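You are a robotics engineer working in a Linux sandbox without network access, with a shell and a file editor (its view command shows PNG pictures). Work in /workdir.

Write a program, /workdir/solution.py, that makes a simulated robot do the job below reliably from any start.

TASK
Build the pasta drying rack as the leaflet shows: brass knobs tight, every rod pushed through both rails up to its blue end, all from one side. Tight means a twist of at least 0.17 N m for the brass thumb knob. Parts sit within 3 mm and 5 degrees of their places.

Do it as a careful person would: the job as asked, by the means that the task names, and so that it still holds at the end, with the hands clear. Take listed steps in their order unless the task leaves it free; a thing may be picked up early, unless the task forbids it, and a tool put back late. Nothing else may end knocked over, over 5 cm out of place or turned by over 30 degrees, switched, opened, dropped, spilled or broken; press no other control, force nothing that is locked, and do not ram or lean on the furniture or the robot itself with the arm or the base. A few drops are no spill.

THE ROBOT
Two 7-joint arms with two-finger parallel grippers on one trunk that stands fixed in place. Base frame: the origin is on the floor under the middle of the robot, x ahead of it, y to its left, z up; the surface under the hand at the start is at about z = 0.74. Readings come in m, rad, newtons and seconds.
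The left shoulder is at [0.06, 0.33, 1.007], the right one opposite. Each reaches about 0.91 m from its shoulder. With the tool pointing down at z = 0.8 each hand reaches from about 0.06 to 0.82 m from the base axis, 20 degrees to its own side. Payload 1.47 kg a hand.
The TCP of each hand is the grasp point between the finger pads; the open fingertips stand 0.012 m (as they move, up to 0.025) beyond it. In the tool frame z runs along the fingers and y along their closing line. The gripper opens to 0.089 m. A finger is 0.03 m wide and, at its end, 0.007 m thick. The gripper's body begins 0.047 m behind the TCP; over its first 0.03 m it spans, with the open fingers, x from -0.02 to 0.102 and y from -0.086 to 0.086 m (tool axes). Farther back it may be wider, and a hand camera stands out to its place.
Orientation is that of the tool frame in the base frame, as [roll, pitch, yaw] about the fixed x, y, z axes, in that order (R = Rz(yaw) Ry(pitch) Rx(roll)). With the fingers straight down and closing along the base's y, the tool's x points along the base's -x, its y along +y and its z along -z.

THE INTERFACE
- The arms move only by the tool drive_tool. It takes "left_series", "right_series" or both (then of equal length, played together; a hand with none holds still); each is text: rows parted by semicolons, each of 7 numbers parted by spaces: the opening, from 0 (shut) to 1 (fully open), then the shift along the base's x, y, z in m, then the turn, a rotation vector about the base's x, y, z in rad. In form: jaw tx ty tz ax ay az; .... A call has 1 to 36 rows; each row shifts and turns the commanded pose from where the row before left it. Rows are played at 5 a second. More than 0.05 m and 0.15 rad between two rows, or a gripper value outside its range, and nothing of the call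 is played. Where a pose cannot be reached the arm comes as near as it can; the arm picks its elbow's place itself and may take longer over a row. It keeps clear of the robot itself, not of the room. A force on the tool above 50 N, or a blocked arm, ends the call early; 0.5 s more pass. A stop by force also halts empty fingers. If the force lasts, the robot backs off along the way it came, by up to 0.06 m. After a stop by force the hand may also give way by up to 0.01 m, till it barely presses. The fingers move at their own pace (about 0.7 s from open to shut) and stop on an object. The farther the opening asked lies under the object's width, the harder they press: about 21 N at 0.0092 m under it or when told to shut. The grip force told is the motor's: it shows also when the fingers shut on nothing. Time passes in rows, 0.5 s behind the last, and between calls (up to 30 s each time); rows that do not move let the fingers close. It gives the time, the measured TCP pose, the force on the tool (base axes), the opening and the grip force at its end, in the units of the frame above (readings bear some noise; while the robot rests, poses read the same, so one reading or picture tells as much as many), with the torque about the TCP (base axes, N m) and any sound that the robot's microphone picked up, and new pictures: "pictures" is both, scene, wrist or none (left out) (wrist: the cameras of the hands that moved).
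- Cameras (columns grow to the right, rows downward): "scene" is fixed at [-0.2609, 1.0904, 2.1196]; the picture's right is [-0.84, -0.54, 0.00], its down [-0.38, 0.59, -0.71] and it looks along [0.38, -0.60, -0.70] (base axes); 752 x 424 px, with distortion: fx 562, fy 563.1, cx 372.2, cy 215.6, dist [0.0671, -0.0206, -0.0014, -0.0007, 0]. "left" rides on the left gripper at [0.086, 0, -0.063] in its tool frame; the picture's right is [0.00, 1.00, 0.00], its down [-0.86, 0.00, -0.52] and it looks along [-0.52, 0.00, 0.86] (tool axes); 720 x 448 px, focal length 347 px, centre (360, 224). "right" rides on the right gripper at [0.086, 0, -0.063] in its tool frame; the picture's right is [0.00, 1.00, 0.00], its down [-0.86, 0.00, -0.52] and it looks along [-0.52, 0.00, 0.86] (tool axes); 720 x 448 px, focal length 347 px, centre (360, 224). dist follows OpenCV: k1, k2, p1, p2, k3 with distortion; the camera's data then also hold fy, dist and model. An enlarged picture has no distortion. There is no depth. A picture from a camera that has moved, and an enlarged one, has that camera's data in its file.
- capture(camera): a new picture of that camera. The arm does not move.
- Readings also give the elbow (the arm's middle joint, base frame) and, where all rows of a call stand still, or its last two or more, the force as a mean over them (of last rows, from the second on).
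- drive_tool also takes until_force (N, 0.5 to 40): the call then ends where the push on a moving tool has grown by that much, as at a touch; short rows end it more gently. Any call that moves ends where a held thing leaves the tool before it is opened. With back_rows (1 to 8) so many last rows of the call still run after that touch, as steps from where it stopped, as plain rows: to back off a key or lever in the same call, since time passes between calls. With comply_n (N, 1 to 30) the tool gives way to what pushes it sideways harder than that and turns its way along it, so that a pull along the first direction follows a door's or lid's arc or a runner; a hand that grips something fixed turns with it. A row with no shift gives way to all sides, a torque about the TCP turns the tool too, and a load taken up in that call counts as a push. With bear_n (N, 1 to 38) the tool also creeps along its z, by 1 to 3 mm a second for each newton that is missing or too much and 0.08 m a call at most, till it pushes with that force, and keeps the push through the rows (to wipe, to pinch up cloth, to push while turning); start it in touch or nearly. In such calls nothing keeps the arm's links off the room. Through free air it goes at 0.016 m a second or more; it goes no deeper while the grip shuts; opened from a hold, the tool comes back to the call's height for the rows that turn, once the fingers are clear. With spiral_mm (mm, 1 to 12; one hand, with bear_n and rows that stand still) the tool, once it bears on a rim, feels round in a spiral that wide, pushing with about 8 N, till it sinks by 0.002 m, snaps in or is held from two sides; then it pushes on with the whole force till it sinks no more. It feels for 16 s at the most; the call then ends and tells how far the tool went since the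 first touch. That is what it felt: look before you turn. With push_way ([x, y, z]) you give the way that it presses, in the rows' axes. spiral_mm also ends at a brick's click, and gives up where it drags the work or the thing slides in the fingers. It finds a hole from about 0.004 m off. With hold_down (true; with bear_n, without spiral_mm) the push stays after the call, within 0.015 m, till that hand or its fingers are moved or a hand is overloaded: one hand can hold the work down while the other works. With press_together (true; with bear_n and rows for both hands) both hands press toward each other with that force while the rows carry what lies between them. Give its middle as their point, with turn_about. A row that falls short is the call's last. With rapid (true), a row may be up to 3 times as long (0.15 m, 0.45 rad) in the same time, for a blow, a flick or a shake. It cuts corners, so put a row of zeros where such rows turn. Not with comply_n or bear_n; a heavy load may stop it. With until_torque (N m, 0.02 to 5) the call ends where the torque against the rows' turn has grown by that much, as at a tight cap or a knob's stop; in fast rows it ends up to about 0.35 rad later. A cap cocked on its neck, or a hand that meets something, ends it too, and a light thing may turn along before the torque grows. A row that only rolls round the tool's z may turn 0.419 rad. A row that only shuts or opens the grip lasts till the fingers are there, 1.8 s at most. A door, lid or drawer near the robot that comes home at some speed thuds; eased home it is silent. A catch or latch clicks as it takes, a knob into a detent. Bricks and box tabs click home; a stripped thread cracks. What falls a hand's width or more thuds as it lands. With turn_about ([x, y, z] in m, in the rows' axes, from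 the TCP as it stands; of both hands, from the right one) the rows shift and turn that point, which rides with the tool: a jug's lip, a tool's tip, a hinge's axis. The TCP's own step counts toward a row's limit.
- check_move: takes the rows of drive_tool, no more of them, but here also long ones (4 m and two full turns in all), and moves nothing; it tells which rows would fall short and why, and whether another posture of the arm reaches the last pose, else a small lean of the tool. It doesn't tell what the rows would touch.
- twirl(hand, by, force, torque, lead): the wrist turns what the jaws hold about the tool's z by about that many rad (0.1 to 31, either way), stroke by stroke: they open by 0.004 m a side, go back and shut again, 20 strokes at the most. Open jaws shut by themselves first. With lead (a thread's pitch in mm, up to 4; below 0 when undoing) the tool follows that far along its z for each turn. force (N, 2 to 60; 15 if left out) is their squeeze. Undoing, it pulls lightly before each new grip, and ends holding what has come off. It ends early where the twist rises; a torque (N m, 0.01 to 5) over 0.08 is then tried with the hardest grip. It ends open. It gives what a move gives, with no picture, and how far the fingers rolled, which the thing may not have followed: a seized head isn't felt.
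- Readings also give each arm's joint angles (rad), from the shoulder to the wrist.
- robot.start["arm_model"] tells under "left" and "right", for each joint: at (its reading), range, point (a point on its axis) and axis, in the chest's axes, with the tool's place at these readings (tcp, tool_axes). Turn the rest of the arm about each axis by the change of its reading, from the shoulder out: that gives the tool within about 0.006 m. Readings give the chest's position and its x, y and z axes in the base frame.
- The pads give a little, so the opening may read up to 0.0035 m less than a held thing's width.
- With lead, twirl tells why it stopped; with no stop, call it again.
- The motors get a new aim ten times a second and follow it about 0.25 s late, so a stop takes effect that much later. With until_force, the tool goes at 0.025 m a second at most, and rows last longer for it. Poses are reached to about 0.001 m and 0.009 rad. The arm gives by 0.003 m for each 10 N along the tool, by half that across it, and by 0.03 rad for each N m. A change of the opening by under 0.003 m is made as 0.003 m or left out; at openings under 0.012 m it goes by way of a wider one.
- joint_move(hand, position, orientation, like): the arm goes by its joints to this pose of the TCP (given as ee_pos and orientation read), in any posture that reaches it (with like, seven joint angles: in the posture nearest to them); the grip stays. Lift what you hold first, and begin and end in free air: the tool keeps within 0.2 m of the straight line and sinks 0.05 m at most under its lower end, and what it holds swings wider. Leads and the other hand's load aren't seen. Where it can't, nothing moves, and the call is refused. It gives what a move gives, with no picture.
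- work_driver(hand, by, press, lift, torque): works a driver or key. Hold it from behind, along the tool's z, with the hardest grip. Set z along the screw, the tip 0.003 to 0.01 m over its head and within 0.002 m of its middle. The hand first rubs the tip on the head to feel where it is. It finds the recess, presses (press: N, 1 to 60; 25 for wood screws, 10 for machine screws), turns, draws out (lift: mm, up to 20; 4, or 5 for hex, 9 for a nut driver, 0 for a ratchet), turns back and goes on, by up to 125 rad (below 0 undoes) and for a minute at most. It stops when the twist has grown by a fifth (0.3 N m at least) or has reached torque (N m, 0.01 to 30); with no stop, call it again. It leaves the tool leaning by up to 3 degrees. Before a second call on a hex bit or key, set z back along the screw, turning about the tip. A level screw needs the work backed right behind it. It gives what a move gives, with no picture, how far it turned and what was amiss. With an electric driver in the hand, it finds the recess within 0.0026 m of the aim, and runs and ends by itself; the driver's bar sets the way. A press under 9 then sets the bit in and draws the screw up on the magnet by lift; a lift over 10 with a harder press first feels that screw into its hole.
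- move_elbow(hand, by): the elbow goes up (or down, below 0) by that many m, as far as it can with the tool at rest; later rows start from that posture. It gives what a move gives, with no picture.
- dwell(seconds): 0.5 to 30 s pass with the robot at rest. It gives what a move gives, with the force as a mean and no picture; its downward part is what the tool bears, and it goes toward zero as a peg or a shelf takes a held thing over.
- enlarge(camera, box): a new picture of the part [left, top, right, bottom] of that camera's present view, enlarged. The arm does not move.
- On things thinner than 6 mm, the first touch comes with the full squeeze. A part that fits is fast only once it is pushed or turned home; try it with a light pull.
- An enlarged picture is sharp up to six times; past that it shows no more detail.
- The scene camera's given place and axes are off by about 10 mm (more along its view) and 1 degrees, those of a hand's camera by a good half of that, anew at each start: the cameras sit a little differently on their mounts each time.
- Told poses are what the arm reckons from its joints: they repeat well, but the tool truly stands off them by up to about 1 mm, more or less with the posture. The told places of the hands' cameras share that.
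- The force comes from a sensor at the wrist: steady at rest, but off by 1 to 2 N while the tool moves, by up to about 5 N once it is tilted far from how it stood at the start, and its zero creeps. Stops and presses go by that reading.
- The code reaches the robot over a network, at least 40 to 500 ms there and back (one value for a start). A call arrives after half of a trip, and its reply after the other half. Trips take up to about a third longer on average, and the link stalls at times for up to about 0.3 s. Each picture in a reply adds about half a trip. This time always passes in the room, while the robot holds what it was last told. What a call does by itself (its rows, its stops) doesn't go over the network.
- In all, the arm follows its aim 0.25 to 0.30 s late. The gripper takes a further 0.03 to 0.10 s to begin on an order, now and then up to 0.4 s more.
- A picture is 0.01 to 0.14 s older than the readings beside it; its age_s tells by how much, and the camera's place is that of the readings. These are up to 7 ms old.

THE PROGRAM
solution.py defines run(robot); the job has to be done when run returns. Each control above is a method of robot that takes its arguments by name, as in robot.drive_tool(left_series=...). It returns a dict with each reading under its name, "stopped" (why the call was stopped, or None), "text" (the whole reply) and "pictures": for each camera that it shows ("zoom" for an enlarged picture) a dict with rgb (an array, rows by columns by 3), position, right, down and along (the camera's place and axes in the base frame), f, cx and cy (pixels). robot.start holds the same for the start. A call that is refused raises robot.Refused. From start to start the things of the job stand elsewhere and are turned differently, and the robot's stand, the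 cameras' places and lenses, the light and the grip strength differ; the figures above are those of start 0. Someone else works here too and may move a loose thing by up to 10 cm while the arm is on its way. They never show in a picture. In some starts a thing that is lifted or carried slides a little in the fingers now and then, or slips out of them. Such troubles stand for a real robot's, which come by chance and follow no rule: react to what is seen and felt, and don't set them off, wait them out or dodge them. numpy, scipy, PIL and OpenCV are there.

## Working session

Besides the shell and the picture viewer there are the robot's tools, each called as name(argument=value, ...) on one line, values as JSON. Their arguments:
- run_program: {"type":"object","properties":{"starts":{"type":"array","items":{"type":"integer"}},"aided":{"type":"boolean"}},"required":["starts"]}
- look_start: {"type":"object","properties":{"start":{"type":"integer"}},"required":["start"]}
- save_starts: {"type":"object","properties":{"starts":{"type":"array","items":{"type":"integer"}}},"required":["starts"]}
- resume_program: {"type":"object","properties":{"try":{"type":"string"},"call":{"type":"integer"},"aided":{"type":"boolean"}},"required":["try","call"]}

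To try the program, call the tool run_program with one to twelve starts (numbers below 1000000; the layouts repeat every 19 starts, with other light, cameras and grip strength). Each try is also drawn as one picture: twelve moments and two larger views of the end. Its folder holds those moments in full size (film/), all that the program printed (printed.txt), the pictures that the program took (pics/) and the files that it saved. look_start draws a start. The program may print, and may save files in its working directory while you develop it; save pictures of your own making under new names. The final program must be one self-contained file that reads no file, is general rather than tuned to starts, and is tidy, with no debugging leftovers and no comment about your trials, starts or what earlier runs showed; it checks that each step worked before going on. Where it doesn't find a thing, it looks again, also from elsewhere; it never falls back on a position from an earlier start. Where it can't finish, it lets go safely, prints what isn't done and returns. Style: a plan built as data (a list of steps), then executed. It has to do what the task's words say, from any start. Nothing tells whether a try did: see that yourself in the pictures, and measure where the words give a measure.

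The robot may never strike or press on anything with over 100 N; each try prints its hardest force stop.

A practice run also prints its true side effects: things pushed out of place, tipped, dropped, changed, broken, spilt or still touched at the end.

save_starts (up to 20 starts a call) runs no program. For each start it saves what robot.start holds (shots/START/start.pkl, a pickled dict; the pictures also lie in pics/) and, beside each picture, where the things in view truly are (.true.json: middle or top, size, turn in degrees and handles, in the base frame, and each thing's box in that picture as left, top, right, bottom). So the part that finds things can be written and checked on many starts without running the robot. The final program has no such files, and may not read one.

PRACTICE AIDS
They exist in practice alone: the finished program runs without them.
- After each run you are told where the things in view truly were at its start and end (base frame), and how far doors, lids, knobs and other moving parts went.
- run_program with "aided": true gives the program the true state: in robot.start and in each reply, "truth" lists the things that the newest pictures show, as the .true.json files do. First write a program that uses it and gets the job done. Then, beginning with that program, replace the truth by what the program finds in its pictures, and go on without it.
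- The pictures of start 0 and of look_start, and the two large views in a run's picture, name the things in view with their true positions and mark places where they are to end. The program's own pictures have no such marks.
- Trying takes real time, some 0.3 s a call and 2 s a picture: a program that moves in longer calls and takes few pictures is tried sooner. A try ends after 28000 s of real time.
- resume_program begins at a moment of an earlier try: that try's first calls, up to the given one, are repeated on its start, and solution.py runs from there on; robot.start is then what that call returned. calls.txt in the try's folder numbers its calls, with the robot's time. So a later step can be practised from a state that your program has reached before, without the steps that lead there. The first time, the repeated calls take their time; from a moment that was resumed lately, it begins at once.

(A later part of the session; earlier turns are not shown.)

```bash
cd /workdir; cat src/d_eyes.py
```

```text
# ---------------------------------------------------------------- seeing

def fingers(opening):
    """The two fingers at that opening, in the tool frame."""
    tip = np.interp(opening, (0.03, 0.06, 0.089), (FINGERTIP, 0.0205, 0.012))
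    return Part("fingers", [Solid((0, s * (opening + thick) / 2, tip - start - 0.04), (0.03, thick, 0.08))
                            for s in (-1, 1) for start, thick in ((0, 0.007), (0.0115, 0.0125), (0.045, 0.03))])


# The outline of the wide open fingers, as a hand's camera sees it.
PADS = Part("pads", [], marks=[
    stripe(np.multiply(start, (1, side, 1)), np.multiply(end, (1, side, 1)), (0.6, 0, -0.8), 6)
    for side in (-1, 1) for start, end in [((-0.012, 0.0445, 0.0106), (0.012, 0.0445, 0.0106)),
                                           ((-0.0146, 0.0445, -0.016), (-0.0146, 0.0445, 0.008)),
                                           ((0.015, 0.0465, 0.0104), (0.015, 0.0525, 0.0104)),
                                           ((0.015, 0.0519, -0.003), (0.015, 0.0519, 0.011))]])


class View:
    """A picture of a hand's camera, with the tool pose at which it was taken."""

    def __init__(self, picture, arm):
        self.arm, self.focus = arm, picture["f"]
        self.image = cv2.GaussianBlur(picture["rgb"].astype(np.float32), (0, 0), 0.7)
        self.size = np.array(self.image.shape[1::-1])
        self.centre = np.array([picture["cx"], picture["cy"]]) - 0.5
        axes = Rotation.from_matrix(np.array([picture[k] for k in ("right", "down", "along")]).T).as_matrix()
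        self.tool = frame(axes, picture["position"]) @ inverse(CAMERA_MOUNT)
        self.fingers = Thing(fingers(arm.reading("finger_gap")), self.tool)

    @property
    def camera(self):
        return self.tool @ self.arm.mount

    @cached_property
    def tint(self):
        """Hue and saturation of each pixel, balanced by the table's green."""
        red, green, blue = np.log(self.image + 6).transpose(2, 0, 1)
        chroma = np.dstack([red - green, blue - green])
        if self.arm.table_chroma is None:
            self.arm.table_chroma = np.median(chroma[(chroma < (-0.06, -0.04)).all(axis=-1) & (green > 4)], axis=0)
        x, y = (chroma - self.arm.table_chroma - 0.17).transpose(2, 0, 1)
        return np.degrees(np.arctan2(y, x)), np.hypot(x, y) * (red + blue > 6)

    def mask(self, colour):
        (hue, saturation), (lowest, highest, palest, deepest) = self.tint, colour
        crease = cv2.morphologyEx(np.log(self.image[..., 1] + 6), cv2.MORPH_BLACKHAT, np.ones((11, 11)))
        return np.float32((hue > lowest) & (hue < highest) & (saturation > palest) & (crease < deepest))

    def beside(self, things):
        """A mask of the pixels that show neither the fingers nor these things."""
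        mask = np.pad(np.ones(self.size[::-1] - 6, np.float32), 3)
        for thing in (self.fingers, *things):
            for solid in thing.part.solids:
                corners = self.project(place(thing.pose, solid.middle + CUBE * (solid.half + 0.0015)))
                cv2.fillConvexPoly(mask, cv2.convexHull(np.int32(corners.round())), 0)
        return mask

    def project(self, points):
        local = place(inverse(self.camera), points)
        return local[..., :2] / np.maximum(local[..., 2:], 1e-3) * self.focus + self.centre

    def rays(self, pixels):
        """The sight lines through these pixels, in the camera's frame."""
        return np.concatenate([(pixels - self.centre) / self.focus, np.ones_like(pixels[..., :1])], axis=-1)

    def hides(self, thing, points, margin):
        local = inverse(thing.pose)
        eye, points = place(local, origin(self.camera)), place(local, points)
        return np.any([solid.blocks(eye, points, margin) for solid in thing.part.solids], axis=0)

    def shows(self, points, others):
        pixels = self.project(points)
        shown = ((pixels > 3) & (pixels < self.size - 4)).all(axis=-1)
        for thing in others:
            shown[shown] = ~self.hides(thing, points[shown], 0.0015)
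        return shown

    def edges_of(self, thing, others):
        """Points and directions of those edges of the thing that should stand out in this picture."""
        edges = thing.part.edges
        sight = unit(place(inverse(thing.pose), origin(self.camera)) - edges[:, :3])
        facing = np.sort([(sight * edges[:, i:i + 3]).sum(axis=1) for i in (6, 9)], axis=0)
        edges = edges[(facing[1] > 0) & (facing[0] <= 0) | (facing[0] > 0.2) & (edges[:, 12] > 0)]
        points = place(thing.pose, edges[:, :3])
        shown = self.shows(points, others + [self.fingers] * (thing.part is not PADS))
        shown &= ~self.hides(thing, points, -0.0003) & (points[:, 2] > TABLE_TOP + 0.004)
        return np.hstack([points, edges[:, 3:6] @ thing.pose[:3, :3].T])[shown]


def sample(image, pixels):
    return cv2.remap(image, pixels.astype(np.float32), None, cv2.INTER_LINEAR, borderMode=cv2.BORDER_REPLICATE)


class Outline:
    """The edges that some things should show in a view."""

    def __init__(self, view, things, others):
        edges = np.vstack([view.edges_of(thing, [t for t in (*things, *others) if t is not thing]) for thing in things])
        self.view, self.points, self.pixels = view, edges[:, :3], view.project(edges[:, :3])
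        self.along = unit(view.project(self.points + 1e-4 * edges[:, 3:]) - self.pixels)
        self.across = self.along[:, ::-1] * (1, -1)
        self.scale = view.focus / np.linalg.norm(self.points - origin(view.camera), axis=1)

    def contrast(self, pixels, width):
        """The change of colour across the edges, were they at these pixels (one row of pixels for each case)."""
        apart = np.maximum(width * self.scale, 1)[:, None]
        change = sum(s * sample(self.view.image, pixels + apart * (s * self.across + t * self.along))
                     for s, t in product((-1, 1), (-0.6, 0.6)))
        return np.linalg.norm(change, axis=-1) / 2

    def merits(self, motions, width):
        """How well the edges would lie after each of these motions."""
        points = self.points @ motions[:, :3, :3].transpose(0, 2, 1) + motions[:, None, :3, 3]
        return np.tanh(self.contrast(self.view.project(points), width) / 15).sum(axis=1)

    def seek(self, reach):
        """Finds each edge within reach: the plane through the camera in which it is seen, and how clear it is."""
        span, steps = np.maximum(reach * self.scale, 2), np.linspace(-1, 1, 25)
        contrast = self.contrast(self.pixels + np.outer(steps, span)[..., None] * self.across, reach / 12)
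        peaks = (contrast[1:-1] >= contrast[:-2]) & (contrast[1:-1] > contrast[2:])
        best = np.argmax(peaks * np.sqrt(contrast[1:-1]) * np.exp(-0.7 * steps[1:-1, None] ** 2), axis=0)
        before, top, after = np.take_along_axis(contrast, best + np.arange(3)[:, None], axis=0)
        offset = steps[best + 1] + np.clip((after - before) / (2 * top - before - after + 1e-6), -1, 1) / 24
        found = self.pixels + (span * offset)[:, None] * self.across
        planes = unit(np.cross(self.view.rays(found), self.view.rays(found + self.along)))
        return planes, np.tanh(np.maximum(top - 3, 0) / 12) * peaks.any(axis=0)


def outlines(views, things, others):
    return [outline for outline in (Outline(view, things, others) for view in views) if len(outline.points)]


def refine(sights, others, guess, spread, reaches):
    """Improves the guess until the edges of moved things lie on those seen; gives the share that were found.

    Each sight is a view, some things in it, and their motion as a function of the guess.
    """
    def misses(guess):
        return np.concatenate([(place(to_camera @ motion(guess), points) * plane).sum(axis=1)
                               for motion, to_camera, points, plane in seen])

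    for reach in reaches:
        seen, clearness = [], []
        for view, things, motion in sights:
            now = motion(guess)
            for line in outlines([view], [Thing(thing.part, now @ thing.pose) for thing in things], others):
                planes, clear = line.seek(reach)
                seen.append((motion, inverse(view.camera), place(inverse(now), line.points), planes))
                clearness = np.r_[clearness, clear]
        if len(clearness) < 12:
            return 0.0, guess
        for _ in range(4):
            miss = misses(guess)
            slopes = np.array([misses(guess + 0.01 * step) - miss for step in np.eye(len(guess))]).T / 0.01
            weights = clearness / (1 + (miss / (0.2 * reach)) ** 2) / (0.25 * reach) ** 2
            guess = guess - np.linalg.solve(slopes.T @ (slopes * weights[:, None]) + np.diag(np.power(spread, -2.0)),
                                            slopes.T @ (miss * weights) + guess / np.square(spread))
    return np.mean(clearness * np.exp(-(misses(guess) / 0.0008) ** 2)), guess


SCATTER = np.random.default_rng(0).normal(size=(3000, 6)) * np.linspace(0, 1.6, 3000)[:, None]


def fit(things, views, others, spread, pivot=None):
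    """The motion that lays the things' edges best on those in the views, and the share of the edges found.

    It is sought among nudges of the given spread in the pivot's frame, by a scatter that narrows round by round.
    """
    pivot = shift(*origin(things[0].pose)) if pivot is None else pivot
    lines, guesses = outlines(views, things, others), np.zeros(6)
    for size, width in ((1, 0.001), (0.3, 0.0007), (0.1, 0.0004)):
        width = max(width, size * np.median(spread[:3]) / 5000)
        guesses = np.resize(guesses, SCATTER.shape) + SCATTER * spread * size
        nudges = np.tile(np.eye(4), (len(guesses), 1, 1))
        nudges[:, :3, :3] = Rotation.from_rotvec(guesses[:, 3:], degrees=True).as_matrix()
        nudges[:, :3, 3] = guesses[:, :3] / 1000
        merits = sum(line.merits(pivot @ nudges @ inverse(pivot), width) for line in lines)
        guesses = guesses[np.argsort(0.3 * ((guesses / spread) ** 2).sum(axis=1) - merits)[:60]]
    sights = [(view, things, lambda six: pivot @ nudge(six) @ inverse(pivot)) for view in views]
    results = [refine(sights, others, guess, spread, (0.002, 0.0014, 0.001)) for guess in (np.zeros(6), guesses[0])]
    share, guess = max(results, key=lambda result: result[0])
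    return pivot @ nudge(guess) @ inverse(pivot), share


TOOL_ERROR = (0.5, 0.5, 0.5, 0.07, 0.07, 0.07)      # of a told pose, in mm and degrees
FOUND = 0.55        # the share of its edges by which a thing counts as seen


def locate(things, views, others, spread, pivot=None):
    """Moves the things, as one, to where the views show them; tells whether they do show them."""
    motion, share = fit(things, views, others, spread, pivot)
    for thing in things if share > FOUND else ():
        thing.pose = motion @ thing.pose
    return share > FOUND


def calibrate(arm, base, views):
    """Corrects the mount of the arm's camera, and the base's pose, by the base and the open fingers in these views.

    The guess holds a nudge of the mount, one of the base, and one for the error of each view's tool pose.
    """
    def remounted(view, guess):
        return view.camera @ inverse(view.tool @ CAMERA_MOUNT @ nudge(guess))

    def moved(view, index, guess):
        misplaced = view.tool @ nudge(guess[12 + 6 * index:]) @ inverse(view.tool)
        return remounted(view, guess) @ misplaced @ base.pose @ nudge(guess[6:]) @ inverse(base.pose)

    spread = np.r_[10, 10, 10, 1, 1, 1, 20, 20, 0.5, 0.1, 0.1, 20, np.tile(TOOL_ERROR, len(views))]
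    sights = [(view, [base], partial(moved, view, index)) for index, view in enumerate(views)]
    pads = [(view, [Thing(PADS, view.tool)], partial(remounted, view)) for view in views]
    guess = np.zeros(len(spread))
    for more, reaches in (([], (0.04, 0.03, 0.02, 0.014, 0.008, 0.004, 0.002)), (pads, (0.003, 0.002, 0.0015, 0.001))):
        share, guess = refine(sights + more, [], guess, spread, reaches)
        arm.mount = CAMERA_MOUNT @ nudge(guess)
    base.pose = base.pose @ nudge(guess[6:])
    return share


CELL = 0.003
GRID = np.stack(np.meshgrid(np.arange(0.2, 1.0, CELL), np.arange(-0.7, 0.8, CELL), 0.0), axis=-1)[:, :, 0]
RESTING = (4, 4, 0.1, 0.3, 0.3, 2)      # how far a thing on a surface may be from where it was taken to be
FALLEN = (6, 5, 6, 4, 6, 4)


def overhead(views, colour, level, others):
    """A map of a level plane: the share of the views that show the colour there, leaving out known things."""
    coloured, seen = 0, 0.2
    for view in views:
        pixels, shown = view.project(GRID + (0, 0, level)), view.beside(others)
        coloured, seen = coloured + sample(shown * view.mask(colour), pixels), seen + sample(shown, pixels)
    return coloured / seen


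def bare_table(views, others):
    """A map of how far around each cell the table is bare."""
    return cv2.distanceTransform(np.uint8(overhead(views, GREEN, TABLE_TOP, others) > 0.5), cv2.DIST_L2, 5) * CELL


def stands_out(image, yaw, x, length, width):
    """How far a turned rectangle, x ahead of each cell of a map, exceeds its surroundings."""
    radius = int((abs(x) + np.hypot(length, width) / 2 + 0.012) / CELL)
    steps = np.arange(-radius, radius + 1) * CELL
    beyond = np.abs(np.dstack(np.meshgrid(steps, steps)) @ turn(z=yaw)[:2, :2] - (x, 0)) - (length / 2, width / 2)
    inside, wider = (np.clip((more - beyond) / CELL + 0.5, 0, 1).prod(axis=-1) for more in (0, 0.008))
    kernel = inside / inside.sum() - 0.7 * (wider - inside) / (wider - inside).sum()
    return cv2.filter2D(image, -1, np.float32(kernel), borderType=cv2.BORDER_CONSTANT)


def spots(patches, views, others, level, count):
    """The places on a surface where these coloured patches stand out best, with their scores."""
    maps = [overhead(views, colour, level + height, others) for colour, height, *_ in patches]
    oblong = any(length > width for *_, length, width in patches)
    best, best_yaw = np.zeros((2, *GRID.shape[:2]))
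    for yaw in np.arange(-90, 270 if len(patches) > 1 else 90, 2.5) if oblong else [0]:
        score = np.min([stands_out(image, yaw, *patch[2:]) for image, patch in zip(maps, patches)], axis=0)
        best_yaw[score > best], best = yaw, np.maximum(best, score)
    peaks = np.argwhere((best > 0.25) & (best == cv2.dilate(best, np.ones((9, 9)))))
    peaks = sorted(map(tuple, peaks), key=lambda cell: -best[cell])[:count]
    return [(best[cell], shift(*GRID[cell][:2], level) @ turn(z=best_yaw[cell])) for cell in peaks]


def overlaps(thing, others):
    spheres = part_spheres(thing)
    spheres = spheres[spheres[:, 3] == thing.part.solids[0].half.min()]
    return clearance(spheres[:, :3], spheres[:, 3], others) < -0.004


def find(part, views, others, count):
    """Up to count things of that kind that rest as they were laid out: spotted by colour, confirmed by their edges."""
    (patches, poses), rated, found = part.rests[0], [], []
    for score, spot in spots(patches, views, others, TABLE_TOP, count + 3) if count else ():
        thing = Thing(part, spot @ poses[0])
        fits = [fit([thing], [view], others, RESTING) for view in best_views(thing, views, others, 2)]
        if fits and not overlaps(thing, others):
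            motions, shares = zip(*fits)
            rated.append((score + np.mean(shares), Thing(part, motions[np.argmax(shares)] @ thing.pose)))
    for rating, thing in sorted(rated, key=lambda pair: -pair[0]):
        if rating > 0.85 and not overlaps(thing, found):
            found.append(thing)
    return found[:count]


def best_views(thing, views, others, count):
    return [line.view for line in sorted(outlines(views, [thing], others), key=lambda line: -line.scale.sum())[:count]]


def level_pivot(thing):
    """An upright frame in the thing's middle, its x along the thing."""
    x, y, _ = thing.pose[:3, 0 if abs(thing.pose[2, 0]) < 0.5 else 2]
    return shift(*thing.middle()) @ turn(z=np.degrees(np.arctan2(y, x)))


def rate(things, views, others, spread):
    """Fits each thing on its own; gives the shares of their edges that are seen and the moved things, best first."""
    rated = []
    for thing in things:
        motion, share = fit([thing], views, others, spread, level_pivot(thing))
        share += 0.1 * (thing.part is KNOB and thing.pose[2, 2] < -0.9)     # its underside has all edges of its top
        rated.append((share, Thing(thing.part, motion @ thing.pose, stray=True)))
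    return sorted(rated, key=lambda pair: -pair[0])


def lying_ways(part, spot, poses):
    """The things that may rest so at that spot; a knob on its rim may face anywhere."""
    return [Thing(part, spot @ turn(z=yaw) @ pose)
            for pose in poses for yaw in range(0, 360 if pose is ON_RIM else 1, 15)]


def suspects(part, views, base, others):
    """How a fallen part might lie, on the table or on the base; the likeliest places first."""
    rated = []
    for (patches, poses), level in product(part.rests, (TABLE_TOP, BASE_TOP)):
        for score, spot in spots(patches, views, others + [base] * (level == TABLE_TOP), level, 3):
            things = lying_ways(part, spot, poses)
            nearest = best_views(things[0], views, [base, *others], 3)
            if nearest and not overlaps(things[0], [base]):
                rated.append((score + rate(things[:2], nearest, [base, *others], FALLEN)[0][0], things))
    return [thing for _, things in sorted(rated, key=lambda pair: -pair[0]) for thing in things]


def identify(things, views, others):
    """The one of these things that the close views show best, flat on its surface or else askew, with its share."""
    flat = rate(things, views, others, RESTING)[:6]
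    askew = rate([thing for _, thing in flat], views, others, FALLEN)[:2]
    askew = rate([thing for _, thing in askew], views, others, FALLEN)
    return askew[0] if askew[0][0] > flat[0][0] + 0.06 else flat[0]
```

```bash
cd /workdir; sed -n 1,320p src/e_build.py
```

```text
# ---------------------------------------------------------------- the job

HOLES = range(3, -4, -1)
TRACKED = 0.64          # the share of its edges by which the base counts as standing where it stood
STROKE = 240            # of the wrist, while a knob runs down its thread
TIGHT = 0.26            # N m, with a margin over the 0.17 asked for

# Viewpoints as roll, tilt and distance of the camera; and as arm, place from the base's middle and roll.
CALIBRATION_VIEWS = [(0, 35, 0.38), (-110, 10, 0.34), (-40, -5, 0.30), (40, 25, 0.28), (110, 10, 0.34)]
SURVEY_VIEWS = [("right", 0.02, -0.30, 0), ("right", 0, -0.30, -80), ("left", 0, 0.02, 50), ("left", -0.10, 0.20, 30),
                ("left", 0.16, 0.24, 0), ("left", 0.12, 0.46, -30), ("left", -0.10, 0.46, -30)]
MARGIN = 0.01           # by how much the fingers stand wider than a part
LIFT = shift(z=0.045)


@dataclass
class Hold:
    """How a thing is to be handled: the arm, the grasp, and where it goes."""
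    arm: Arm
    grasp: Grasp
    thing: Thing
    twist: np.ndarray = None        # how it is turned in its seat
    stopover: np.ndarray = None     # or where it is laid down, to be gripped another way

    def tool(self, back=0.0):
        return self.thing.pose @ self.grasp.pose @ shift(z=-back)


class Builder:
    def __init__(self, robot):
        self.robot = robot
        self.arms = {side: Arm(robot, side) for side in ("right", "left")}
        self.base = None        # the pose of the base's top
        self.middle = None      # of the place of work
        self.mounted = {}       # how far short of its seat each part in the rack is, by part and slot
        self.loose, self.fixtures = [], []
        self.bare = None        # a map of how far around each cell the table is bare
        self.source = None      # where the thing in the hand was taken from
        self.job = None         # the part and the slot that are being worked on
        self.tried = []         # tool poses that the present step has used
        self.surveys = 0

    def seat(self, job, short=0.0):
        """Where a part is let go (a knob on top of its thread), or that far before it."""
        return self.base @ seat(*job) @ shift(*-(short + THREAD_LENGTH * (job[0] is KNOB)) * np.array(job[0].way))

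    def rack(self, without=None):
        return [Thing(BASE, self.base)] + [Thing(job[0], self.seat(job, short))
                                           for job, short in self.mounted.items() if job != without]

    def obstacles(self, without=None):
        rack = [] if self.base is None else self.rack(without)
        return rack + self.fixtures + [thing for thing in self.loose if thing is not without]

    def missing(self, part):
        return part.count - sum(thing.part is part for thing in self.obstacles())

    # Getting about.

    def travel(self, arm, goal):
        """Goes to the goal by the lowest route that keeps clear of everything; from under the rack, backward first."""
        things, routes = self.obstacles() + [TABLE], []

        def room(poses):
            points, radii = arm.body(poses, arm.opening)
            fold = np.linalg.norm(points[:, -1] - arm.shoulder, axis=1) - 0.1
            return np.minimum(clearance(points, radii, things), fold)

        def climb(end, back, height):
            stairs = [end, arm.within_reach(end @ shift(z=-back))] if back else [end]
            return stairs + [arm.within_reach(raised(stairs[-1], height))] * int(stairs[-1][2, 3] < height)

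        for back, height in product((0, 0.08, 0.16), np.arange(min(arm.aim[2, 3], goal[2, 3], 1.15), 1.2, 0.02)):
            up, down = climb(arm.aim, back, height), climb(goal, back, height)
            across = up[-1:] + arm.between(up[-1], down[-1], 0.012)
            rooms = [room(poses) for poses in (across, *(way[:1] + arm.along(way, 0.012) for way in (up, down)))]
            wanted = [[rooms[0][i] + 0.25 * distance(pose, across[i]) - 0.002 for pose in across] for i in (0, -1)]
            lacks = [np.clip(np.min(wanted, axis=0), 0.004, 0.035 if arm.load else 0.025) - rooms[0],
                     *(min(way[0] - 0.003, 0.001) - way for way in rooms[1:])]
            routes.append((np.concatenate(lacks).max(), up[1:] + down[::-1]))
            if routes[-1][0] <= 0:
                break
        arm.go(*min(routes, key=lambda route: route[0])[1])

    def park(self, arm):
        if distance(arm.aim, arm.rest) > 0.01:
            self.travel(arm, arm.rest)
        if arm.winding() > 1:
            arm.take_posture(arm.rest)

    def use(self, arm):
        for other in self.arms.values():
            if other is not arm or arm.winding() > 1.8 and not arm.load:
                self.park(other)
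        return arm

    def look_at(self, arm, target, roll, tilt, reach):
        """Takes a view of the target from that far, or from as much farther as gives the hand room."""
        for more in np.arange(0, 0.15, 0.015):
            pose = arm.viewpoint(target, reach + more, arm.facing(target, roll, tilt))
            if clearance(*arm.body([pose], arm.opening), self.obstacles() + [TABLE]) > 0.025:
                break
        self.travel(self.use(arm), pose)
        return arm.look()

    def get_ready(self):
        for arm in self.arms.values():
            arm.go(raised(arm.aim, 1.10))
            arm.take_posture(arm.rest)

    # Finding things.

    @staticmethod
    def base_spots(views):
        return [raised(pose, BASE_TOP) for score, pose in spots(BASE.rests[0][0], views, [], TABLE_TOP, 1) if score > 0.4]

    def find_base(self):
        """Takes the base's pose roughly from its colour."""
        found = self.base_spots([arm.first_view for arm in self.arms.values()])
        for arm, ahead in product(self.arms.values(), (0.45, 0.65, 0.3)):
            found = found or self.base_spots([self.look_at(arm, (ahead, 0.05 * arm.sign, TABLE_TOP), 0, 30, 0.45)])
        if not found:
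            raise Mishap("the base is not to be seen")
        self.base, self.middle = found[0], origin(raised(found[0], TABLE_TOP))

    def calibrate(self, side):
        arm = self.arms[side]
        views = [self.look_at(arm, origin(self.base), roll * arm.sign, tilt, reach)
                 for roll, tilt, reach in CALIBRATION_VIEWS]
        base = Thing(BASE, (self.base_spots(views) or [self.base])[0])
        if calibrate(arm, base, views) < 0.7:
            arm.mount = CAMERA_MOUNT
            raise Mishap(f"the {side} camera's views of the base don't agree")
        self.base = raised(base.pose, BASE_TOP)

    def track_rack(self, views, least=TRACKED):
        """Corrects the rack's pose by views of its base; gives the share of the base's edges that they show."""
        base, *others = self.rack()
        motion, share = fit([base], views, others + views[0].arm.carried() + self.loose, (3, 3, 1, 0.2, 0.2, 1))
        if share > least:
            pose = motion @ self.base
            self.base = shift(*origin(pose)[:2], BASE_TOP) @ turn(z=heading(pose))
        return share

    def find_rack(self, arm):
        """Looks at the rack from above, and searches for it in case it has been moved."""
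        views, last_seen = [], self.base
        for roll in (0, 60, -60):
            views.append(self.look_at(arm, origin(last_seen), roll, 25, 0.42))
            found = []
            for self.base in [last_seen] + self.base_spots(views):
                self.base = fit(self.rack(), views, arm.carried(), (15, 15, 0.1, 0.1, 0.1, 4))[0] @ self.base
                found.append((self.track_rack(views, FOUND), self.base))
            share, self.base = max(found, key=lambda pair: pair[0])
            if share > FOUND + 0.11 * (3 - len(views)):
                return views
            self.base = last_seen
        raise Mishap("the rack is not to be seen")

    def survey(self):
        """Finds all loose parts anew; each round of views is taken from other sides than the last."""
        views, known = [], [thing.middle() for thing in self.loose if not thing.stray]

        def untouched(thing):
            return self.source is None or any(np.linalg.norm(thing.middle() - middle) < 0.008 for middle in known)

        for _ in range(2):
            twist = (0, 35, -35)[self.surveys % 3]
            self.surveys += 1
            views += self.find_rack(self.arms["right"])
            views += [self.look_at(self.arms[side], self.middle + (x, y, 0), roll + twist, 25, 0.42)
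                      for side, x, y, roll in SURVEY_VIEWS]
            self.loose = []
            for part in LOOSE_PARTS:
                self.loose += filter(untouched, find(part, views, self.obstacles(), self.missing(part)))
            if self.job and self.job not in self.mounted and self.missing(self.job[0]):
                with suppress(Mishap):      # it may have dropped into its seat
                    self.measure(self.job, views[0])
            for part in filter(self.missing, LOOSE_PARTS):
                self.find_strays(part, views)
            self.bare = bare_table(views, self.obstacles())
            if not any(map(self.missing, LOOSE_PARTS)):
                break

    def find_strays(self, part, views):
        """Takes a close look at the places where a missing part seems to lie."""
        base, *others = self.obstacles()
        things, doubtful = suspects(part, views, base, others), []
        while things and self.missing(part) and len(doubtful) < 4:
            near = [thing for thing in things if np.linalg.norm((thing.middle() - things[0].middle())[:2]) < 0.04]
            things = [thing for thing in things if thing not in near]
            share, thing = self.examine(near)
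            if share > 0.7 and not overlaps(thing, self.loose):
                self.loose.append(thing)
            else:
                doubtful.append((share, thing))
        for share, thing in sorted(doubtful, key=lambda pair: -pair[0]):
            if share > 0.5 and self.missing(part) and not overlaps(thing, self.loose):
                self.loose.append(thing)

    def examine(self, things):
        """Looks at a place from three sides; gives the likeliest of the things that may lie there, with its share."""
        target, views = things[0].middle(), []
        arm = self.arms["left" if target[1] > 0 else "right"]
        points = np.vstack([part_spheres(thing)[:, :3] for thing in things])
        for roll in (70, 0, -70):
            views.append(arm.zoom(self.look_at(arm, target, roll, 0, 0.32), points, margin=30))
        return identify(things, views, self.obstacles())

    def note_holders(self):
        for fixture, part in ((STAND, LEG), (CRADLE, ROD)):
            row = [thing for thing in self.loose if thing.part is part]
            self.fixtures += [holder(fixture, row)] if len(row) == part.count else []

    # Setting the base where both arms can work on it.

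    def draw_in(self):
        for _ in range(3):
            pull = self.pull_needed()
            if pull < 0.006:
                return
            arm, hook = self.plan_hook()
            arm.opening = FULL_OPENING
            self.travel(self.use(arm), shift(z=0.04) @ hook)
            if self.track_rack([arm.look()]) < TRACKED:
                raise Mishap("the base is not where it was")
            if arm.feel([hook], 6):
                raise Mishap("there is no room behind the base")
            arm.go(shift(x=-pull - 0.011) @ hook, step=0.008)
            arm.go(shift(x=0.008) @ arm.aim, shift(x=0.008, z=0.05) @ arm.aim)
            self.base = shift(x=-pull) @ self.base
            self.find_rack(arm)

    def pull_needed(self):
        """How far the base has to come for an upright hand to reach each knob; less if parts lie in its way."""
        studs = [origin(raised(self.seat((KNOB, corner)), 0.97)) for corner in CORNERS]
        spheres, rooms = np.vstack([(0, 0, 0, 0), *map(part_spheres, self.loose)]), []
        for pull in np.arange(0, 0.2, 0.005):
            stretch = max(min(arm.stretch(tool_pose(stud - (pull, 0, 0), 0)) for arm in self.arms.values())
                          for stud in studs)
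            rooms.append(clearance(spheres[:, :3], spheres[:, 3], [Thing(BASE, shift(x=-pull) @ self.base)]))
            crowded = rooms[-1] < min(0.026, rooms[0] - 0.002)
            if stretch <= (FULL_STRETCH - 0.004 if crowded else GOOD_STRETCH):
                break
        return pull

    def plan_hook(self):
        """The arm and the pose in which its open fingers stand behind the base's far edge."""
        side, options = 0.015 - 0.15 * np.tan(np.radians(heading(self.base))), []
        for arm, tilt in product(self.arms.values(), range(0, 45, 5)):
            corner = (0.155 + 0.017 * np.tan(np.radians(tilt)), side, -0.017)
            pose = self.base @ tool_pose(corner, 180, tilt) @ shift(x=0.015, z=-0.012)
            options.append((arm.effort(pose) + arm.effort(shift(z=0.04) @ pose) + tilt / 10, arm, pose))
        return min(options, key=lambda option: option[0])[1:]

    # Taking a part.

    def grips(self, thing, others, lead=lambda pose: LIFT @ pose):
        """For each arm and grasp that can get at the thing: the cost, and the best of the thing's like poses."""
        found = {}
        for arm, grasp in product(self.arms.values(), thing.part.grasps):
            options, opening = [], grasp.width + MARGIN
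            for pose in thing.pose @ thing.part.turns:
                tool = pose @ grasp.pose
                ends = [tool, tool @ shift(z=-thing.part.standoff), lead(pose) @ grasp.pose]
                cost = sum(map(arm.effort, ends)) + 2 * abs(tool[2, 1]) if arm.effort(tool) < np.inf else np.inf
                if cost < np.inf and clearance(*arm.body(ends, opening), [TABLE]).min() > 0.001:
                    route = [tool @ shift(z=-back) for back in (0, 0.015, 0.03, 0.05, 0.075, 0.1, 0.13)]
                    room = clearance(*arm.body(route, opening), others).min()
                    cost += 4 * sum(distance(tool, other) < 0.01 and angle(tool, other) < 8 for other in self.tried)
                    options += [(cost + (max(0, 0.012 - room) / 0.004) ** 2, pose)] * int(room > -0.0005)
            if options:
                found[arm, grasp] = min(options, key=lambda option: option[0])
        return found

    def stopovers(self, thing):
        """Poses in which the thing could be let go on a bare part of the table."""
        spheres = part_spheres(Thing(thing.part, np.eye(4)))[:, :3]
        for y in (-0.3, 0, 0.3):
            score = np.minimum(self.bare, 0.05 + np.ptp(spheres) / 2) - 0.1 * np.linalg.norm(GRID - (0.5, y, 0), axis=-1)
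            spot = shift(*GRID.reshape(-1, 3)[np.argmax(score)][:2], TABLE_TOP + 0.004)
            for rest, yaw in product(thing.part.rests[-1][1], range(0, 360, 30)):
                pose = spot @ turn(z=yaw) @ shift(*-Thing(thing.part, rest).middle()[:2]) @ rest
                if sample(self.bare, (place(pose, spheres) - GRID[0, 0])[None, :, :2] / CELL).min() > 0.025:
                    yield pose

    def plan_hold(self, things, job):
        """The easiest way to take one of these things to its seat; failing that, to a stopover on the way there."""
        strays = [thing for thing in things if thing.stray]
        if 0 < len(strays) < len(things):       # they may lie in the way
            with suppress(Mishap):
                return self.plan_hold(strays, job)
        part, stopovers = job[0], None
        goal = self.seat(job, part.leave)
        puts = self.grips(Thing(part, goal), self.obstacles(job), lambda pose: pose @ shift(*part.hover))
        onward = {key: (cost, {"twist": inverse(goal) @ pose}) for key, (cost, pose) in puts.items() if key[1].mounts}
        picks = [(thing, puts if job in self.mounted else self.grips(thing, self.obstacles(thing))) for thing in things]
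        for _ in range(3):
            options = [(cost + onward[arm, grasp][0] + grasp.cost + 6 * ((arm.side == "right") != (part is ROD)),
                        Hold(arm, grasp, thing, **onward[arm, grasp][1]), pose)
                       for thing, grips in picks for (arm, grasp), (cost, pose) in grips.items() if (arm, grasp) in onward]
            if options:
                _, hold, hold.thing.pose = min(options, key=lambda option: option[0])
                self.tried += [hold.tool(), (goal @ hold.twist if hold.stopover is None else hold.stopover) @ hold.grasp.pose]
                return hold
            stopovers = stopovers or [self.grips(Thing(part, pose), self.obstacles()) for pose in self.stopovers(things[0])]
            known = dict(onward)
            for grips in stopovers:
                after = min((cost + known[key][0] for key, (cost, _) in grips.items() if key in known), default=np.inf)
                for key, (cost, pose) in grips.items():
                    if key not in known and cost + after < onward.get(key, [np.inf])[0]:
                        onward[key] = cost + after, {"stopover": pose}
        raise Mishap(f"no {part.name} lies within reach")

    def approach(self, hold):
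        self.use(hold.arm).opening = hold.grasp.width + MARGIN
        self.travel(hold.arm, hold.tool(hold.thing.part.standoff))
        return hold.arm.look()
```

```bash
cd /workdir; sed -n 320,612p src/e_build.py; cat src/z_dev.py
```

```text
        return hold.arm.look()

    def inspect(self, thing, view, spread=RESTING, leeway=0.01):
        pivot = level_pivot(thing)
        found = locate([thing], [view], self.obstacles(thing), spread, pivot)
        if not found or np.linalg.norm(thing.middle() - origin(pivot)) > leeway:
            raise Mishap(f"the {thing.part.name} is not where it was")

    def grip(self, hold):
        arm, part = hold.arm, hold.thing.part
        if arm.feel([hold.tool()], 8) and distance(arm.pose(), hold.tool()) > 0.003:
            raise Mishap(f"the fingers met something beside the {part.name}")
        arm.set_fingers(0)
        if abs(arm.reading("finger_gap") - hold.grasp.width) > 0.003:
            raise Mishap(f"the {part.name} is not between the fingers")
        planned = inverse(hold.grasp.pose)
        off = origin(inverse(arm.pose()) @ hold.thing.pose) - origin(planned)
        arm.load, self.source = Thing(part, shift(off[0], 0, off[2]) @ planned), hold.thing.pose

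    def pick(self, hold):
        arm, thing = hold.arm, hold.thing
        thing.stray = True
        if thing.part is RAIL:      # its ends show only from the side
            roll = wrap(arm.roll(hold.tool()) % 180 - 90)
            self.inspect(thing, self.look_at(arm, thing.middle(), roll, 25, 0.24))
            self.inspect(thing, self.approach(hold), (0.5, *RESTING[1:]), 0.004)
        else:
            self.inspect(thing, self.approach(hold))
        self.grip(hold)
        self.loose.remove(thing)
        arm.go(LIFT @ arm.aim, step=0.015)

    def fetch(self, job):
        """Takes a part so that it can be mounted; one that lies awkwardly is first laid down another way."""
        part = job[0]
        things = [thing for thing in self.loose if thing.part is part]
        if not things:
            raise Lack(f"no {part.name} is to be found")
        for _ in range(4):
            hold = self.plan_hold(things, job)
            self.pick(hold)
            if hold.stopover is None:
                return hold
            self.put_down(hold.arm, hold.stopover)
            things = [Thing(part, shift(z=-0.004) @ hold.stopover, stray=True)]
            if part is KNOB:        # it may topple
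                spot = shift(*things[0].middle()[:2], TABLE_TOP)
                things = [self.examine(lying_ways(part, spot, part.rests[0][1]))[1]]
            self.loose += things
        raise Mishap(f"the {part.name} can't be gripped as it should")

    def put_down(self, arm, pose):
        tool = pose @ inverse(arm.load.pose)
        self.travel(arm, LIFT @ tool)
        arm.push(tool, np.array([0, 0, -1]), 0.04, -0.01)
        self.release(arm, 0.05)

    def release(self, arm, back):
        arm.load = None
        arm.set_fingers(min(arm.reading("finger_gap") + MARGIN, FULL_OPENING))
        arm.back_off(back)

    # Putting it in its place.

    def sight_load(self, arm, job, target):
        """Measures how the part sits in the hand; gives a view, and an enlarged one of its tip and the target."""
        part, view = job[0], arm.look()
        held = Thing(part, view.tool @ arm.load.pose)
        ends = np.vstack([end + 0.012 * CUBE for end in (place(held.pose, part.tip), target)])
        views, length, across = [view, arm.zoom(view, ends)], held.pose[:3, 0], view.tool[:3, 1]
        pivot = frame(np.column_stack([length, across, np.cross(length, across)]), place(view.tool, (0, 0, 0.012)))
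        level, down, pitch = part.slide
        motion, share = fit([held], views, self.rack(job), (level, 0.5, down, 0.3, pitch, 0.5), pivot)
        if share < FOUND:
            raise Mishap(f"the {part.name} sits badly in the fingers")
        arm.load.pose, arm.aim = inverse(view.tool) @ motion @ held.pose, arm.pose()
        return views

    def sight_seat(self, job, view):
        """The seat's pose. On top of the legs, which have some play, the parts there tell it."""
        goal, rack = self.seat(job), self.rack(job)
        near = [thing for thing in rack if thing.part in (LEG, RAIL) and clearance(origin(goal)[None], 0, [thing]) < 0.025]
        if near:
            others = view.arm.carried() + [thing for thing in rack if thing not in near]
            motion, share = fit(near, [view], others, (*1.2 - 1.1 * np.abs(job[0].way), 0.1, 0.1, 0.2), goal)
            goal = motion @ goal if share > FOUND else goal
        return goal

    def line_up(self, hold, job):
        """Hovers before the seat and measures both the part in the hand and the seat; gives the part's goal."""
        arm, part, found = hold.arm, job[0], False

        def hover():
            return self.seat(job) @ hold.twist @ shift(*part.hover) @ inverse(arm.load.pose)

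        for _ in range(4):
            self.travel(arm, hover())
            view, enlarged = self.sight_load(arm, job, place(self.seat(job, part.entry) @ hold.twist, part.tip))
            if self.track_rack([view]) < TRACKED and not found:
                found = self.find_rack(arm)
            elif distance(arm.aim, hover()) < 0.012:
                return self.sight_seat(job, enlarged) @ hold.twist
        raise Mishap(f"the {part.name} can't be lined up")

    def push(self, arm, job, goal):
        """Pushes the held part in till it is home, or nearly so for a rod; tells whether it got there."""
        part = job[0]
        try:
            tool, way = goal @ inverse(arm.load.pose), goal[:3, :3] @ part.way
            if arm.push(tool, way, part.entry + 0.003, part.leave or -0.005) > part.slack and part in (LEG, KNOB):
                arm.feel_for_hole()
        finally:
            self.mounted[job] = shortfall(arm.carried()[0], goal)
        return -0.004 < self.mounted[job] < part.leave + part.slack

    def draw_out(self, arm, job):
        """Draws the held part out of the rack; tells whether it came."""
        way = arm.carried()[0].pose[:3, :3] @ job[0].way
        if arm.feel([shift(*(self.mounted[job] - job[0].entry - 0.012) * way) @ arm.aim], TOUCH):
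            return False
        del self.mounted[job]
        return True

    def insert(self, hold, job):
        arm, part = hold.arm, job[0]
        for detour in part.search:
            goal = self.line_up(hold, job) @ detour
            arm.go(*[goal @ shift(*-(part.entry + gap) * np.array(part.way)) @ inverse(arm.load.pose)
                     for gap in (0.012, 0.005)])
            if self.push(arm, job, goal) or not self.draw_out(arm, job):
                return
        raise Mishap(f"the {part.name} does not go in")

    def mount(self, part, slot):
        self.job = job = part, slot
        if job in self.mounted:     # an earlier try has left it there
            hold = self.plan_hold([Thing(part, self.seat(job))], job)
            hold.thing.pose = self.seat(job, self.mounted[job]) @ hold.twist
            if self.settle(job, self.approach(hold)):
                return
            hold.thing.pose = self.seat(job, self.mounted[job]) @ hold.twist
            self.approach(hold)
            self.grip(hold)
            if not self.draw_out(hold.arm, job):
                raise Mishap(f"the {part.name} sticks")
        else:
            hold = self.fetch(job)
        self.insert(hold, job)
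        self.release(hold.arm, part.standoff)
        if not self.settle(job, hold.arm.look()):
            raise Mishap(f"the {part.name} does not go home")

    def settle(self, job, view):
        """Sees whether a part is home and presses it if it is not; tells whether it is home then."""
        part, arm = job[0], view.arm
        for again in (False, True):
            goal = self.measure(job, arm.look() if again else view)
            home = self.mounted[job] < part.slack and (again or not part.leave)
            if home or -0.011 < self.press(arm, job, goal) < part.slack:
                self.mounted[job] = 0.0
                return True
        return False

    def measure(self, job, view):
        """Measures how far short of its seat a part is, by other views if this one doesn't tell; gives the seat."""
        part, way, arm = job[0], np.array(job[0].way), view.arm
        self.mounted.setdefault(job, 0.0)
        for roll in (None, 50, -50):
            if roll is not None:
                view = self.look_at(arm, origin(self.seat(job, self.mounted[job])), roll, 15, 0.22)
            if self.track_rack([view]) < TRACKED and roll == 50:
                self.find_rack(arm)
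            goal = self.sight_seat(job, view)
            for short in (self.mounted[job], 0):
                thing = Thing(part, goal @ shift(*-short * way))
                if locate([thing], [view], self.rack(job), (*0.5 + 4 * np.abs(way), 0.4, 0.4, 0.4), thing.pose):
                    self.mounted[job] = shortfall(thing, goal)
                    return goal
        del self.mounted[job]
        raise Mishap(f"the {part.name} is not in its place")

    def press(self, arm, job, goal):
        """Presses a part along its way with the shut fingertips; gives how far short of the goal it stays."""
        part, short, way = job[0], self.mounted[job], goal[:3, :3] @ job[0].way
        attitude = (arm.aim if abs(arm.aim[2, 1]) < 0.7 else arm.facing(origin(goal), 0, 15))[:3, :3]
        corner = 0.015 * np.sign(np.round(way @ attitude[:, 0], 1))
        pose = frame(attitude, place(goal, part.tail)) @ shift(x=-corner, z=-FINGERTIP)
        arm.set_fingers(0)
        self.travel(arm, shift(*-(short + 0.012) * way) @ pose)
        self.mounted[job] = arm.push(pose, way, short + 0.008, -0.012)
        arm.back_off(0.03)
        return self.mounted[job]

    # Screwing a knob down.

    def tighten(self, corner):
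        job, opening = (KNOB, corner), 0.035
        if job not in self.mounted:
            self.mount(*job)
        above = place(self.seat(job), (0, 0, 0.03))
        arm = min(self.arms.values(), key=lambda a: max(a.stretch(tool_pose(above, 0)), 0.625 * (a.side == "right")))
        arm.opening = opening
        self.travel(self.use(arm), arm.within_reach(shift(z=0.028) @ arm.facing(above, STROKE / 2)))
        short = self.mounted[job]
        goal = self.measure(job, arm.look())
        pose = arm.facing(place(goal, (0, 0, short + 0.013)), STROKE / 2)
        self.travel(arm, shift(z=0.02) @ pose)
        if arm.feel([pose], 6):
            raise Mishap("the fingers met the knob")
        for _ in range(int((THREAD_LENGTH + short) / THREAD_PITCH * 360 / STROKE)):
            stroke = [arm.aim @ turn(z=roll) for roll in np.linspace(0, STROKE, 12)]
            if arm.play(stroke, [0] * 12, until_torque=0.1):
                break
            sunk = shift(z=-THREAD_PITCH * STROKE / 360)
            arm.play(stroke[-1:] + [sunk @ pose for pose in stroke[::-1]], [opening] * 13)
        tight = any(arm.twirl(12, TIGHT) for _ in range(3))
        arm.back_off(0.025)
        self.mounted[job] = -THREAD_LENGTH / 2
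        if not -0.011 < self.press(arm, job, goal) < -0.002 or not tight:
            raise Mishap("the knob is not tight on the rail")

    # Ending, and starting over.

    def check_rods(self):
        """Rods may creep back while others are pushed in; the one that stands out most is pressed home again."""
        jobs = [(ROD, hole) for hole in HOLES]
        for _ in range(5):
            view = self.look_at(self.arms["right"], origin(self.seat((ROD, 0))), -110, 25, 0.22)
            for job in jobs:
                self.measure(job, view)
            job = max(jobs, key=self.mounted.get)
            if self.mounted[job] < 0.0018:
                return
            self.mount(*job)
        raise Mishap("the rods don't stay home")

    def finish(self):
        for arm in self.arms.values():
            self.park(arm)

    def let_go(self):
        """Sets down what a hand still holds where it was taken, unless it is in the rack; draws the hands back."""
        for arm in self.arms.values():
            if arm.load and arm.reading("finger_gap") > 0.003 and not overlaps(arm.carried()[0], self.rack()):
                with suppress(Mishap):
                    self.put_down(arm, self.source)
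            arm.load = None
            if distance(arm.aim, arm.rest) > 0.01:
                with suppress(Mishap):
                    self.release(arm, 0.05 * (arm.aim[2, 3] < 1.0))

    def attempt(self, step, *details):
        """Carries out one step, with fresh looks after each mishap; tells whether it was done."""
        self.tried, mishaps = [], []
        while len(mishaps) < 6 and mishaps.count(Lack) < 3:
            try:
                if mishaps and self.surveys:
                    self.survey()
                step(self, *details)
                return True
            except (Mishap, self.robot.Refused) as mishap:
                print(f"Trouble in {step.__name__}: {mishap}")
                mishaps.append(type(mishap))
                self.tried = [] if isinstance(mishap, Slip) else self.tried
                self.let_go()
        return False


PLAN = [
    ("raise the hands", Builder.get_ready),
    ("find the base", Builder.find_base),
    *[(f"calibrate the {side} camera", Builder.calibrate, side) for side in ("left", "right")],
    ("find the parts", Builder.survey),
    ("note their holders", Builder.note_holders),
    ("bring the base within reach", Builder.draw_in),
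    *[(f"leg {corner}", Builder.mount, LEG, corner) for corner in CORNERS],
    *[(f"rail {side}", Builder.mount, RAIL, side) for side in (-1, 1)],
    *[step for corner in CORNERS for step in ((f"knob {corner}", Builder.mount, KNOB, corner),
                                              (f"tighten knob {corner}", Builder.tighten, corner))],
    *[(f"rod {hole}", Builder.mount, ROD, hole) for hole in HOLES],
    ("check the rods", Builder.check_rods),
    ("clear the hands", Builder.finish),
]


def run(robot):
    builder = Builder(robot)
    for index, (_, *step) in enumerate(PLAN):
        if not builder.attempt(*step):
            builder.attempt(Builder.finish)
            print("Not done:", ", ".join(name for name, *_ in PLAN[index:-1]))
            return
    print("The rack is built.")


# ================================================================ development logging
import pickle, sys as _sys, time as _time, traceback as _tb
np.set_printoptions(precision=4, suppress=True, linewidth=200)
TIME_LIMIT = 1600; MAX_TROUBLES = 8
class Dev:
    out = None; robot = None; builder = None; step = ''; fits = []; troubles = 0
def note(*a): Dev.out.write(' '.join(str(x) for x in a) + '\n')
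def print(*a):
    note('PRINT', *a); Dev.troubles += 1
    if Dev.troubles > MAX_TROUBLES: raise SystemError('too many troubles')
def _six(P): return np.r_[origin(P) * 1000, np.degrees(rotation_vector(P))].round(1)
class Recorder:
    def __init__(s, robot):
        s.robot = robot; s.start = robot.start; s.Refused = robot.Refused; s.calls = 0; s.time = 0
        s.log = [dict(name='start', reply=s.strip(robot.start))]; s.truth = robot.start.get('truth')
    def strip(s, r):
        r = dict(r); r['pictures'] = {k: {a: b for a, b in p.items() if a != 'rgb'} for k, p in (r.get('pictures') or {}).items()}; return r
    def __getattr__(s, name):
        def call(**kw):
            if s.time > TIME_LIMIT: raise SystemError('time limit')
            try: r = getattr(s.robot, name)(**kw)
            except s.Refused as e:
                s.log.append(dict(name=name, kw=kw, reply={}, refused=str(e))); raise
            s.calls += 1; s.time = r.get('time', s.time)
            s.log.append(dict(name=name, kw=kw, reply=s.strip(r), wall=_time.time(), tag=Dev.step))
            if r.get('pictures') and name != 'enlarge': s.truth = r.get('truth')
            extra = [l for l in r['text'].split('\n') if l and not l.startswith(('time', 'left_', 'right_', 'chest', 'fingers rolled', 'strokes', 'stops so far', 'hardest press')) and 'joints allow' not in l and 'force on the tool changed' not in l]
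            if extra and name in ('drive_tool', 'joint_move', 'twirl'): note('     call', s.calls, 't', s.time, r.get('fingers rolled', ''), [e[:150] for e in extra])
            return r
        return call
    def save(s): pickle.dump(s.log, open('log.pkl', 'wb')); pickle.dump(Dev.fits, open('fits.pkl', 'wb'))
def _true(thing):
    """truth minus belief, mm"""
    T = Dev.robot.truth or []
    c = place(thing.pose, {LEG: (0, 0, -.053), KNOB: (0, 0, -.007), ROD: (.0975, 0, 0), RAIL: (0, 0, 0), BASE: (0, 0, -.014)}[thing.part])
    t = min((t for t in T if thing.part.name in t['name']), key=lambda t: np.linalg.norm(t['centre'] - c), default=None)
    if t is None or np.linalg.norm(t['centre'] - c) > .15: return '-'
    return f"{((t['centre'] - c) * 1000).round(1)} tilt {t['tilt']:.0f}"
_vinit = View.__init__
def _view(self, picture, arm): _vinit(self, picture, arm); self.call = Dev.robot.calls; self.gap = float(arm.reading('finger_gap'))
View.__init__ = _view
_fit = fit
def fit(things, views, others, spread, pivot=None):
    motion, share = _fit(things, views, others, spread, pivot)
    f = _sys._getframe(1); who = f.f_back.f_code.co_name if f.f_code.co_name == 'locate' else f.f_code.co_name
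    if who not in ('<genexpr>', '<listcomp>', 'find', 'rate'):
        Dev.fits.append(dict(who=who, step=Dev.step, things=[(t.part.name, t.pose) for t in things], others=[(t.part.name, t.pose) for t in others], views=[(v.call, v.arm.side, v.gap) for v in views], mount=views[0].arm.mount, spread=np.array(spread), pivot=pivot, motion=motion, share=share, call=Dev.robot.calls))
        P = shift(*origin(things[0].pose)) if pivot is None else pivot
        note(f'   c{Dev.robot.calls} {who} {things[0].part.name} {share:.2f}' + ' LOW' * int(share < FOUND + .1), _six(inverse(P) @ motion @ P), 'true', _true(Thing(things[0].part, motion @ things[0].pose)) if who != 'sight_seat' else '')
    return motion, share
_find = find
def find(part, views, others, count, *a):
    t = _time.process_time(); F = _find(part, views, others, count, *a)
    note('   find', part.name, len(F), 'of', count, f'{_time.process_time() - t:.0f}s', [f.middle().round(3).tolist() for f in F]); return F
_cal = calibrate
def calibrate(arm, base, views):
    r = _cal(arm, base, views); note('   cal', arm.side, round(r, 2), _six(inverse(CAMERA_MOUNT) @ arm.mount), _true(base)); return r
def _wrap(name, before=None, after=None):
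    f = getattr(Builder, name)
    def g(self, *a):
        if before: before(self, *a)
        r = f(self, *a)
        if after: after(self, r, *a)
        return r
    setattr(Builder, name, g)
def _step(b, step, *d):
    Dev.builder = b; Dev.step = step.__name__ + ' ' + ' '.join(str(getattr(x, 'name', x)) for x in d); note('===', Dev.step, 't', Dev.robot.time, 'call', Dev.robot.calls)
    if Dev.robot.calls: Dev.robot.save()
_wrap('attempt', _step)
def _hold(b, h, things, job):
    put = h.stopover @ h.grasp.pose if h.twist is None else b.seat(job) @ h.twist @ h.grasp.pose
    note('   hold', h.arm.side, h.thing.middle().round(3), 'grasp', job[0].grasps.index(h.grasp), 'lean', split_pose(h.tool())[1].round()[:2], split_pose(put)[1].round()[:2], 'roll', round(h.arm.roll(h.tool())), round(h.arm.roll(put)), 'stretch', round(h.arm.stretch(h.tool()), 2), round(h.arm.stretch(put), 2), *(['STOPOVER', _six(h.stopover)] if h.twist is None else []))
_wrap('plan_hold', after=_hold)
_wrap('push', after=lambda b, r, arm, job, goal: note('   push', job[0].name, 'home' if r else 'MISSED', _six(inverse(goal) @ arm.carried()[0].pose), 'touch' if arm.reply['stopped'] else 'free', arm.reading('contact_force').round(1)))
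_wrap('press', lambda b, arm, job, goal: setattr(Dev, 'short', b.mounted[job]), lambda b, r, arm, job, goal: note('   press', job[0].name, round(Dev.short * 1000, 1), '->', round(r * 1000, 1)))
_wrap('draw_out', after=lambda b, r, *a: r or note('   STUCK'))
_wrap('put_down', after=lambda b, r, arm, pose: note('   put_down', _six(pose), 'c', Dev.robot.calls))
_ffh = Arm.feel_for_hole
def _f(arm):
    p = arm.pose(); t = Dev.robot.time; _ffh(arm); note('   SPIRAL', ((origin(arm.pose()) - origin(p)) * 1000).round(1), round(Dev.robot.time - t, 1), 's stopped:', arm.reply['stopped'], arm.reading('contact_force'), [l for l in arm.reply['text'].split('\n') if not l.startswith(('left_', 'right_', 'chest', 'time'))])
Arm.feel_for_hole = _f
_wrap('examine', after=lambda b, r, things: note('   examine', things[0].part.name, len(things), things[0].middle().round(3), 'c', Dev.robot.calls, f'{r[0]:.2f}', r[1].middle().round(3), 'axes', r[1].pose[2, :3].round(2), 'true', _true(r[1])))
_wrap('survey', after=lambda b, r: note('   surveyed t', Dev.robot.time, 'missing', [b.missing(p) for p in LOOSE_PARTS], 'strays', [(t.part.name, t.middle().round(3)) for t in b.loose if t.stray]))
_wrap('measure', after=lambda b, r, job, view: note('   short', job[0].name, job[1], round(b.mounted[job] * 1000, 1)))
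_wrap('pull_needed', after=lambda b, r: note('   pull', round(r, 3)))
_wrap('let_go', lambda b: note('   TRUTH', [(t['name'][-4:], t['centre'], t['yaw'], t['tilt']) for t in Dev.robot.truth or []]))
_run = run
def run(robot):
    Dev.out = open('out.txt', 'w', buffering=1); Dev.robot = Recorder(robot)
    try: _run(Dev.robot)
    except Exception: note(_tb.format_exc())
    note('END t', Dev.robot.time, 'calls', Dev.robot.calls); Dev.robot.save()
```

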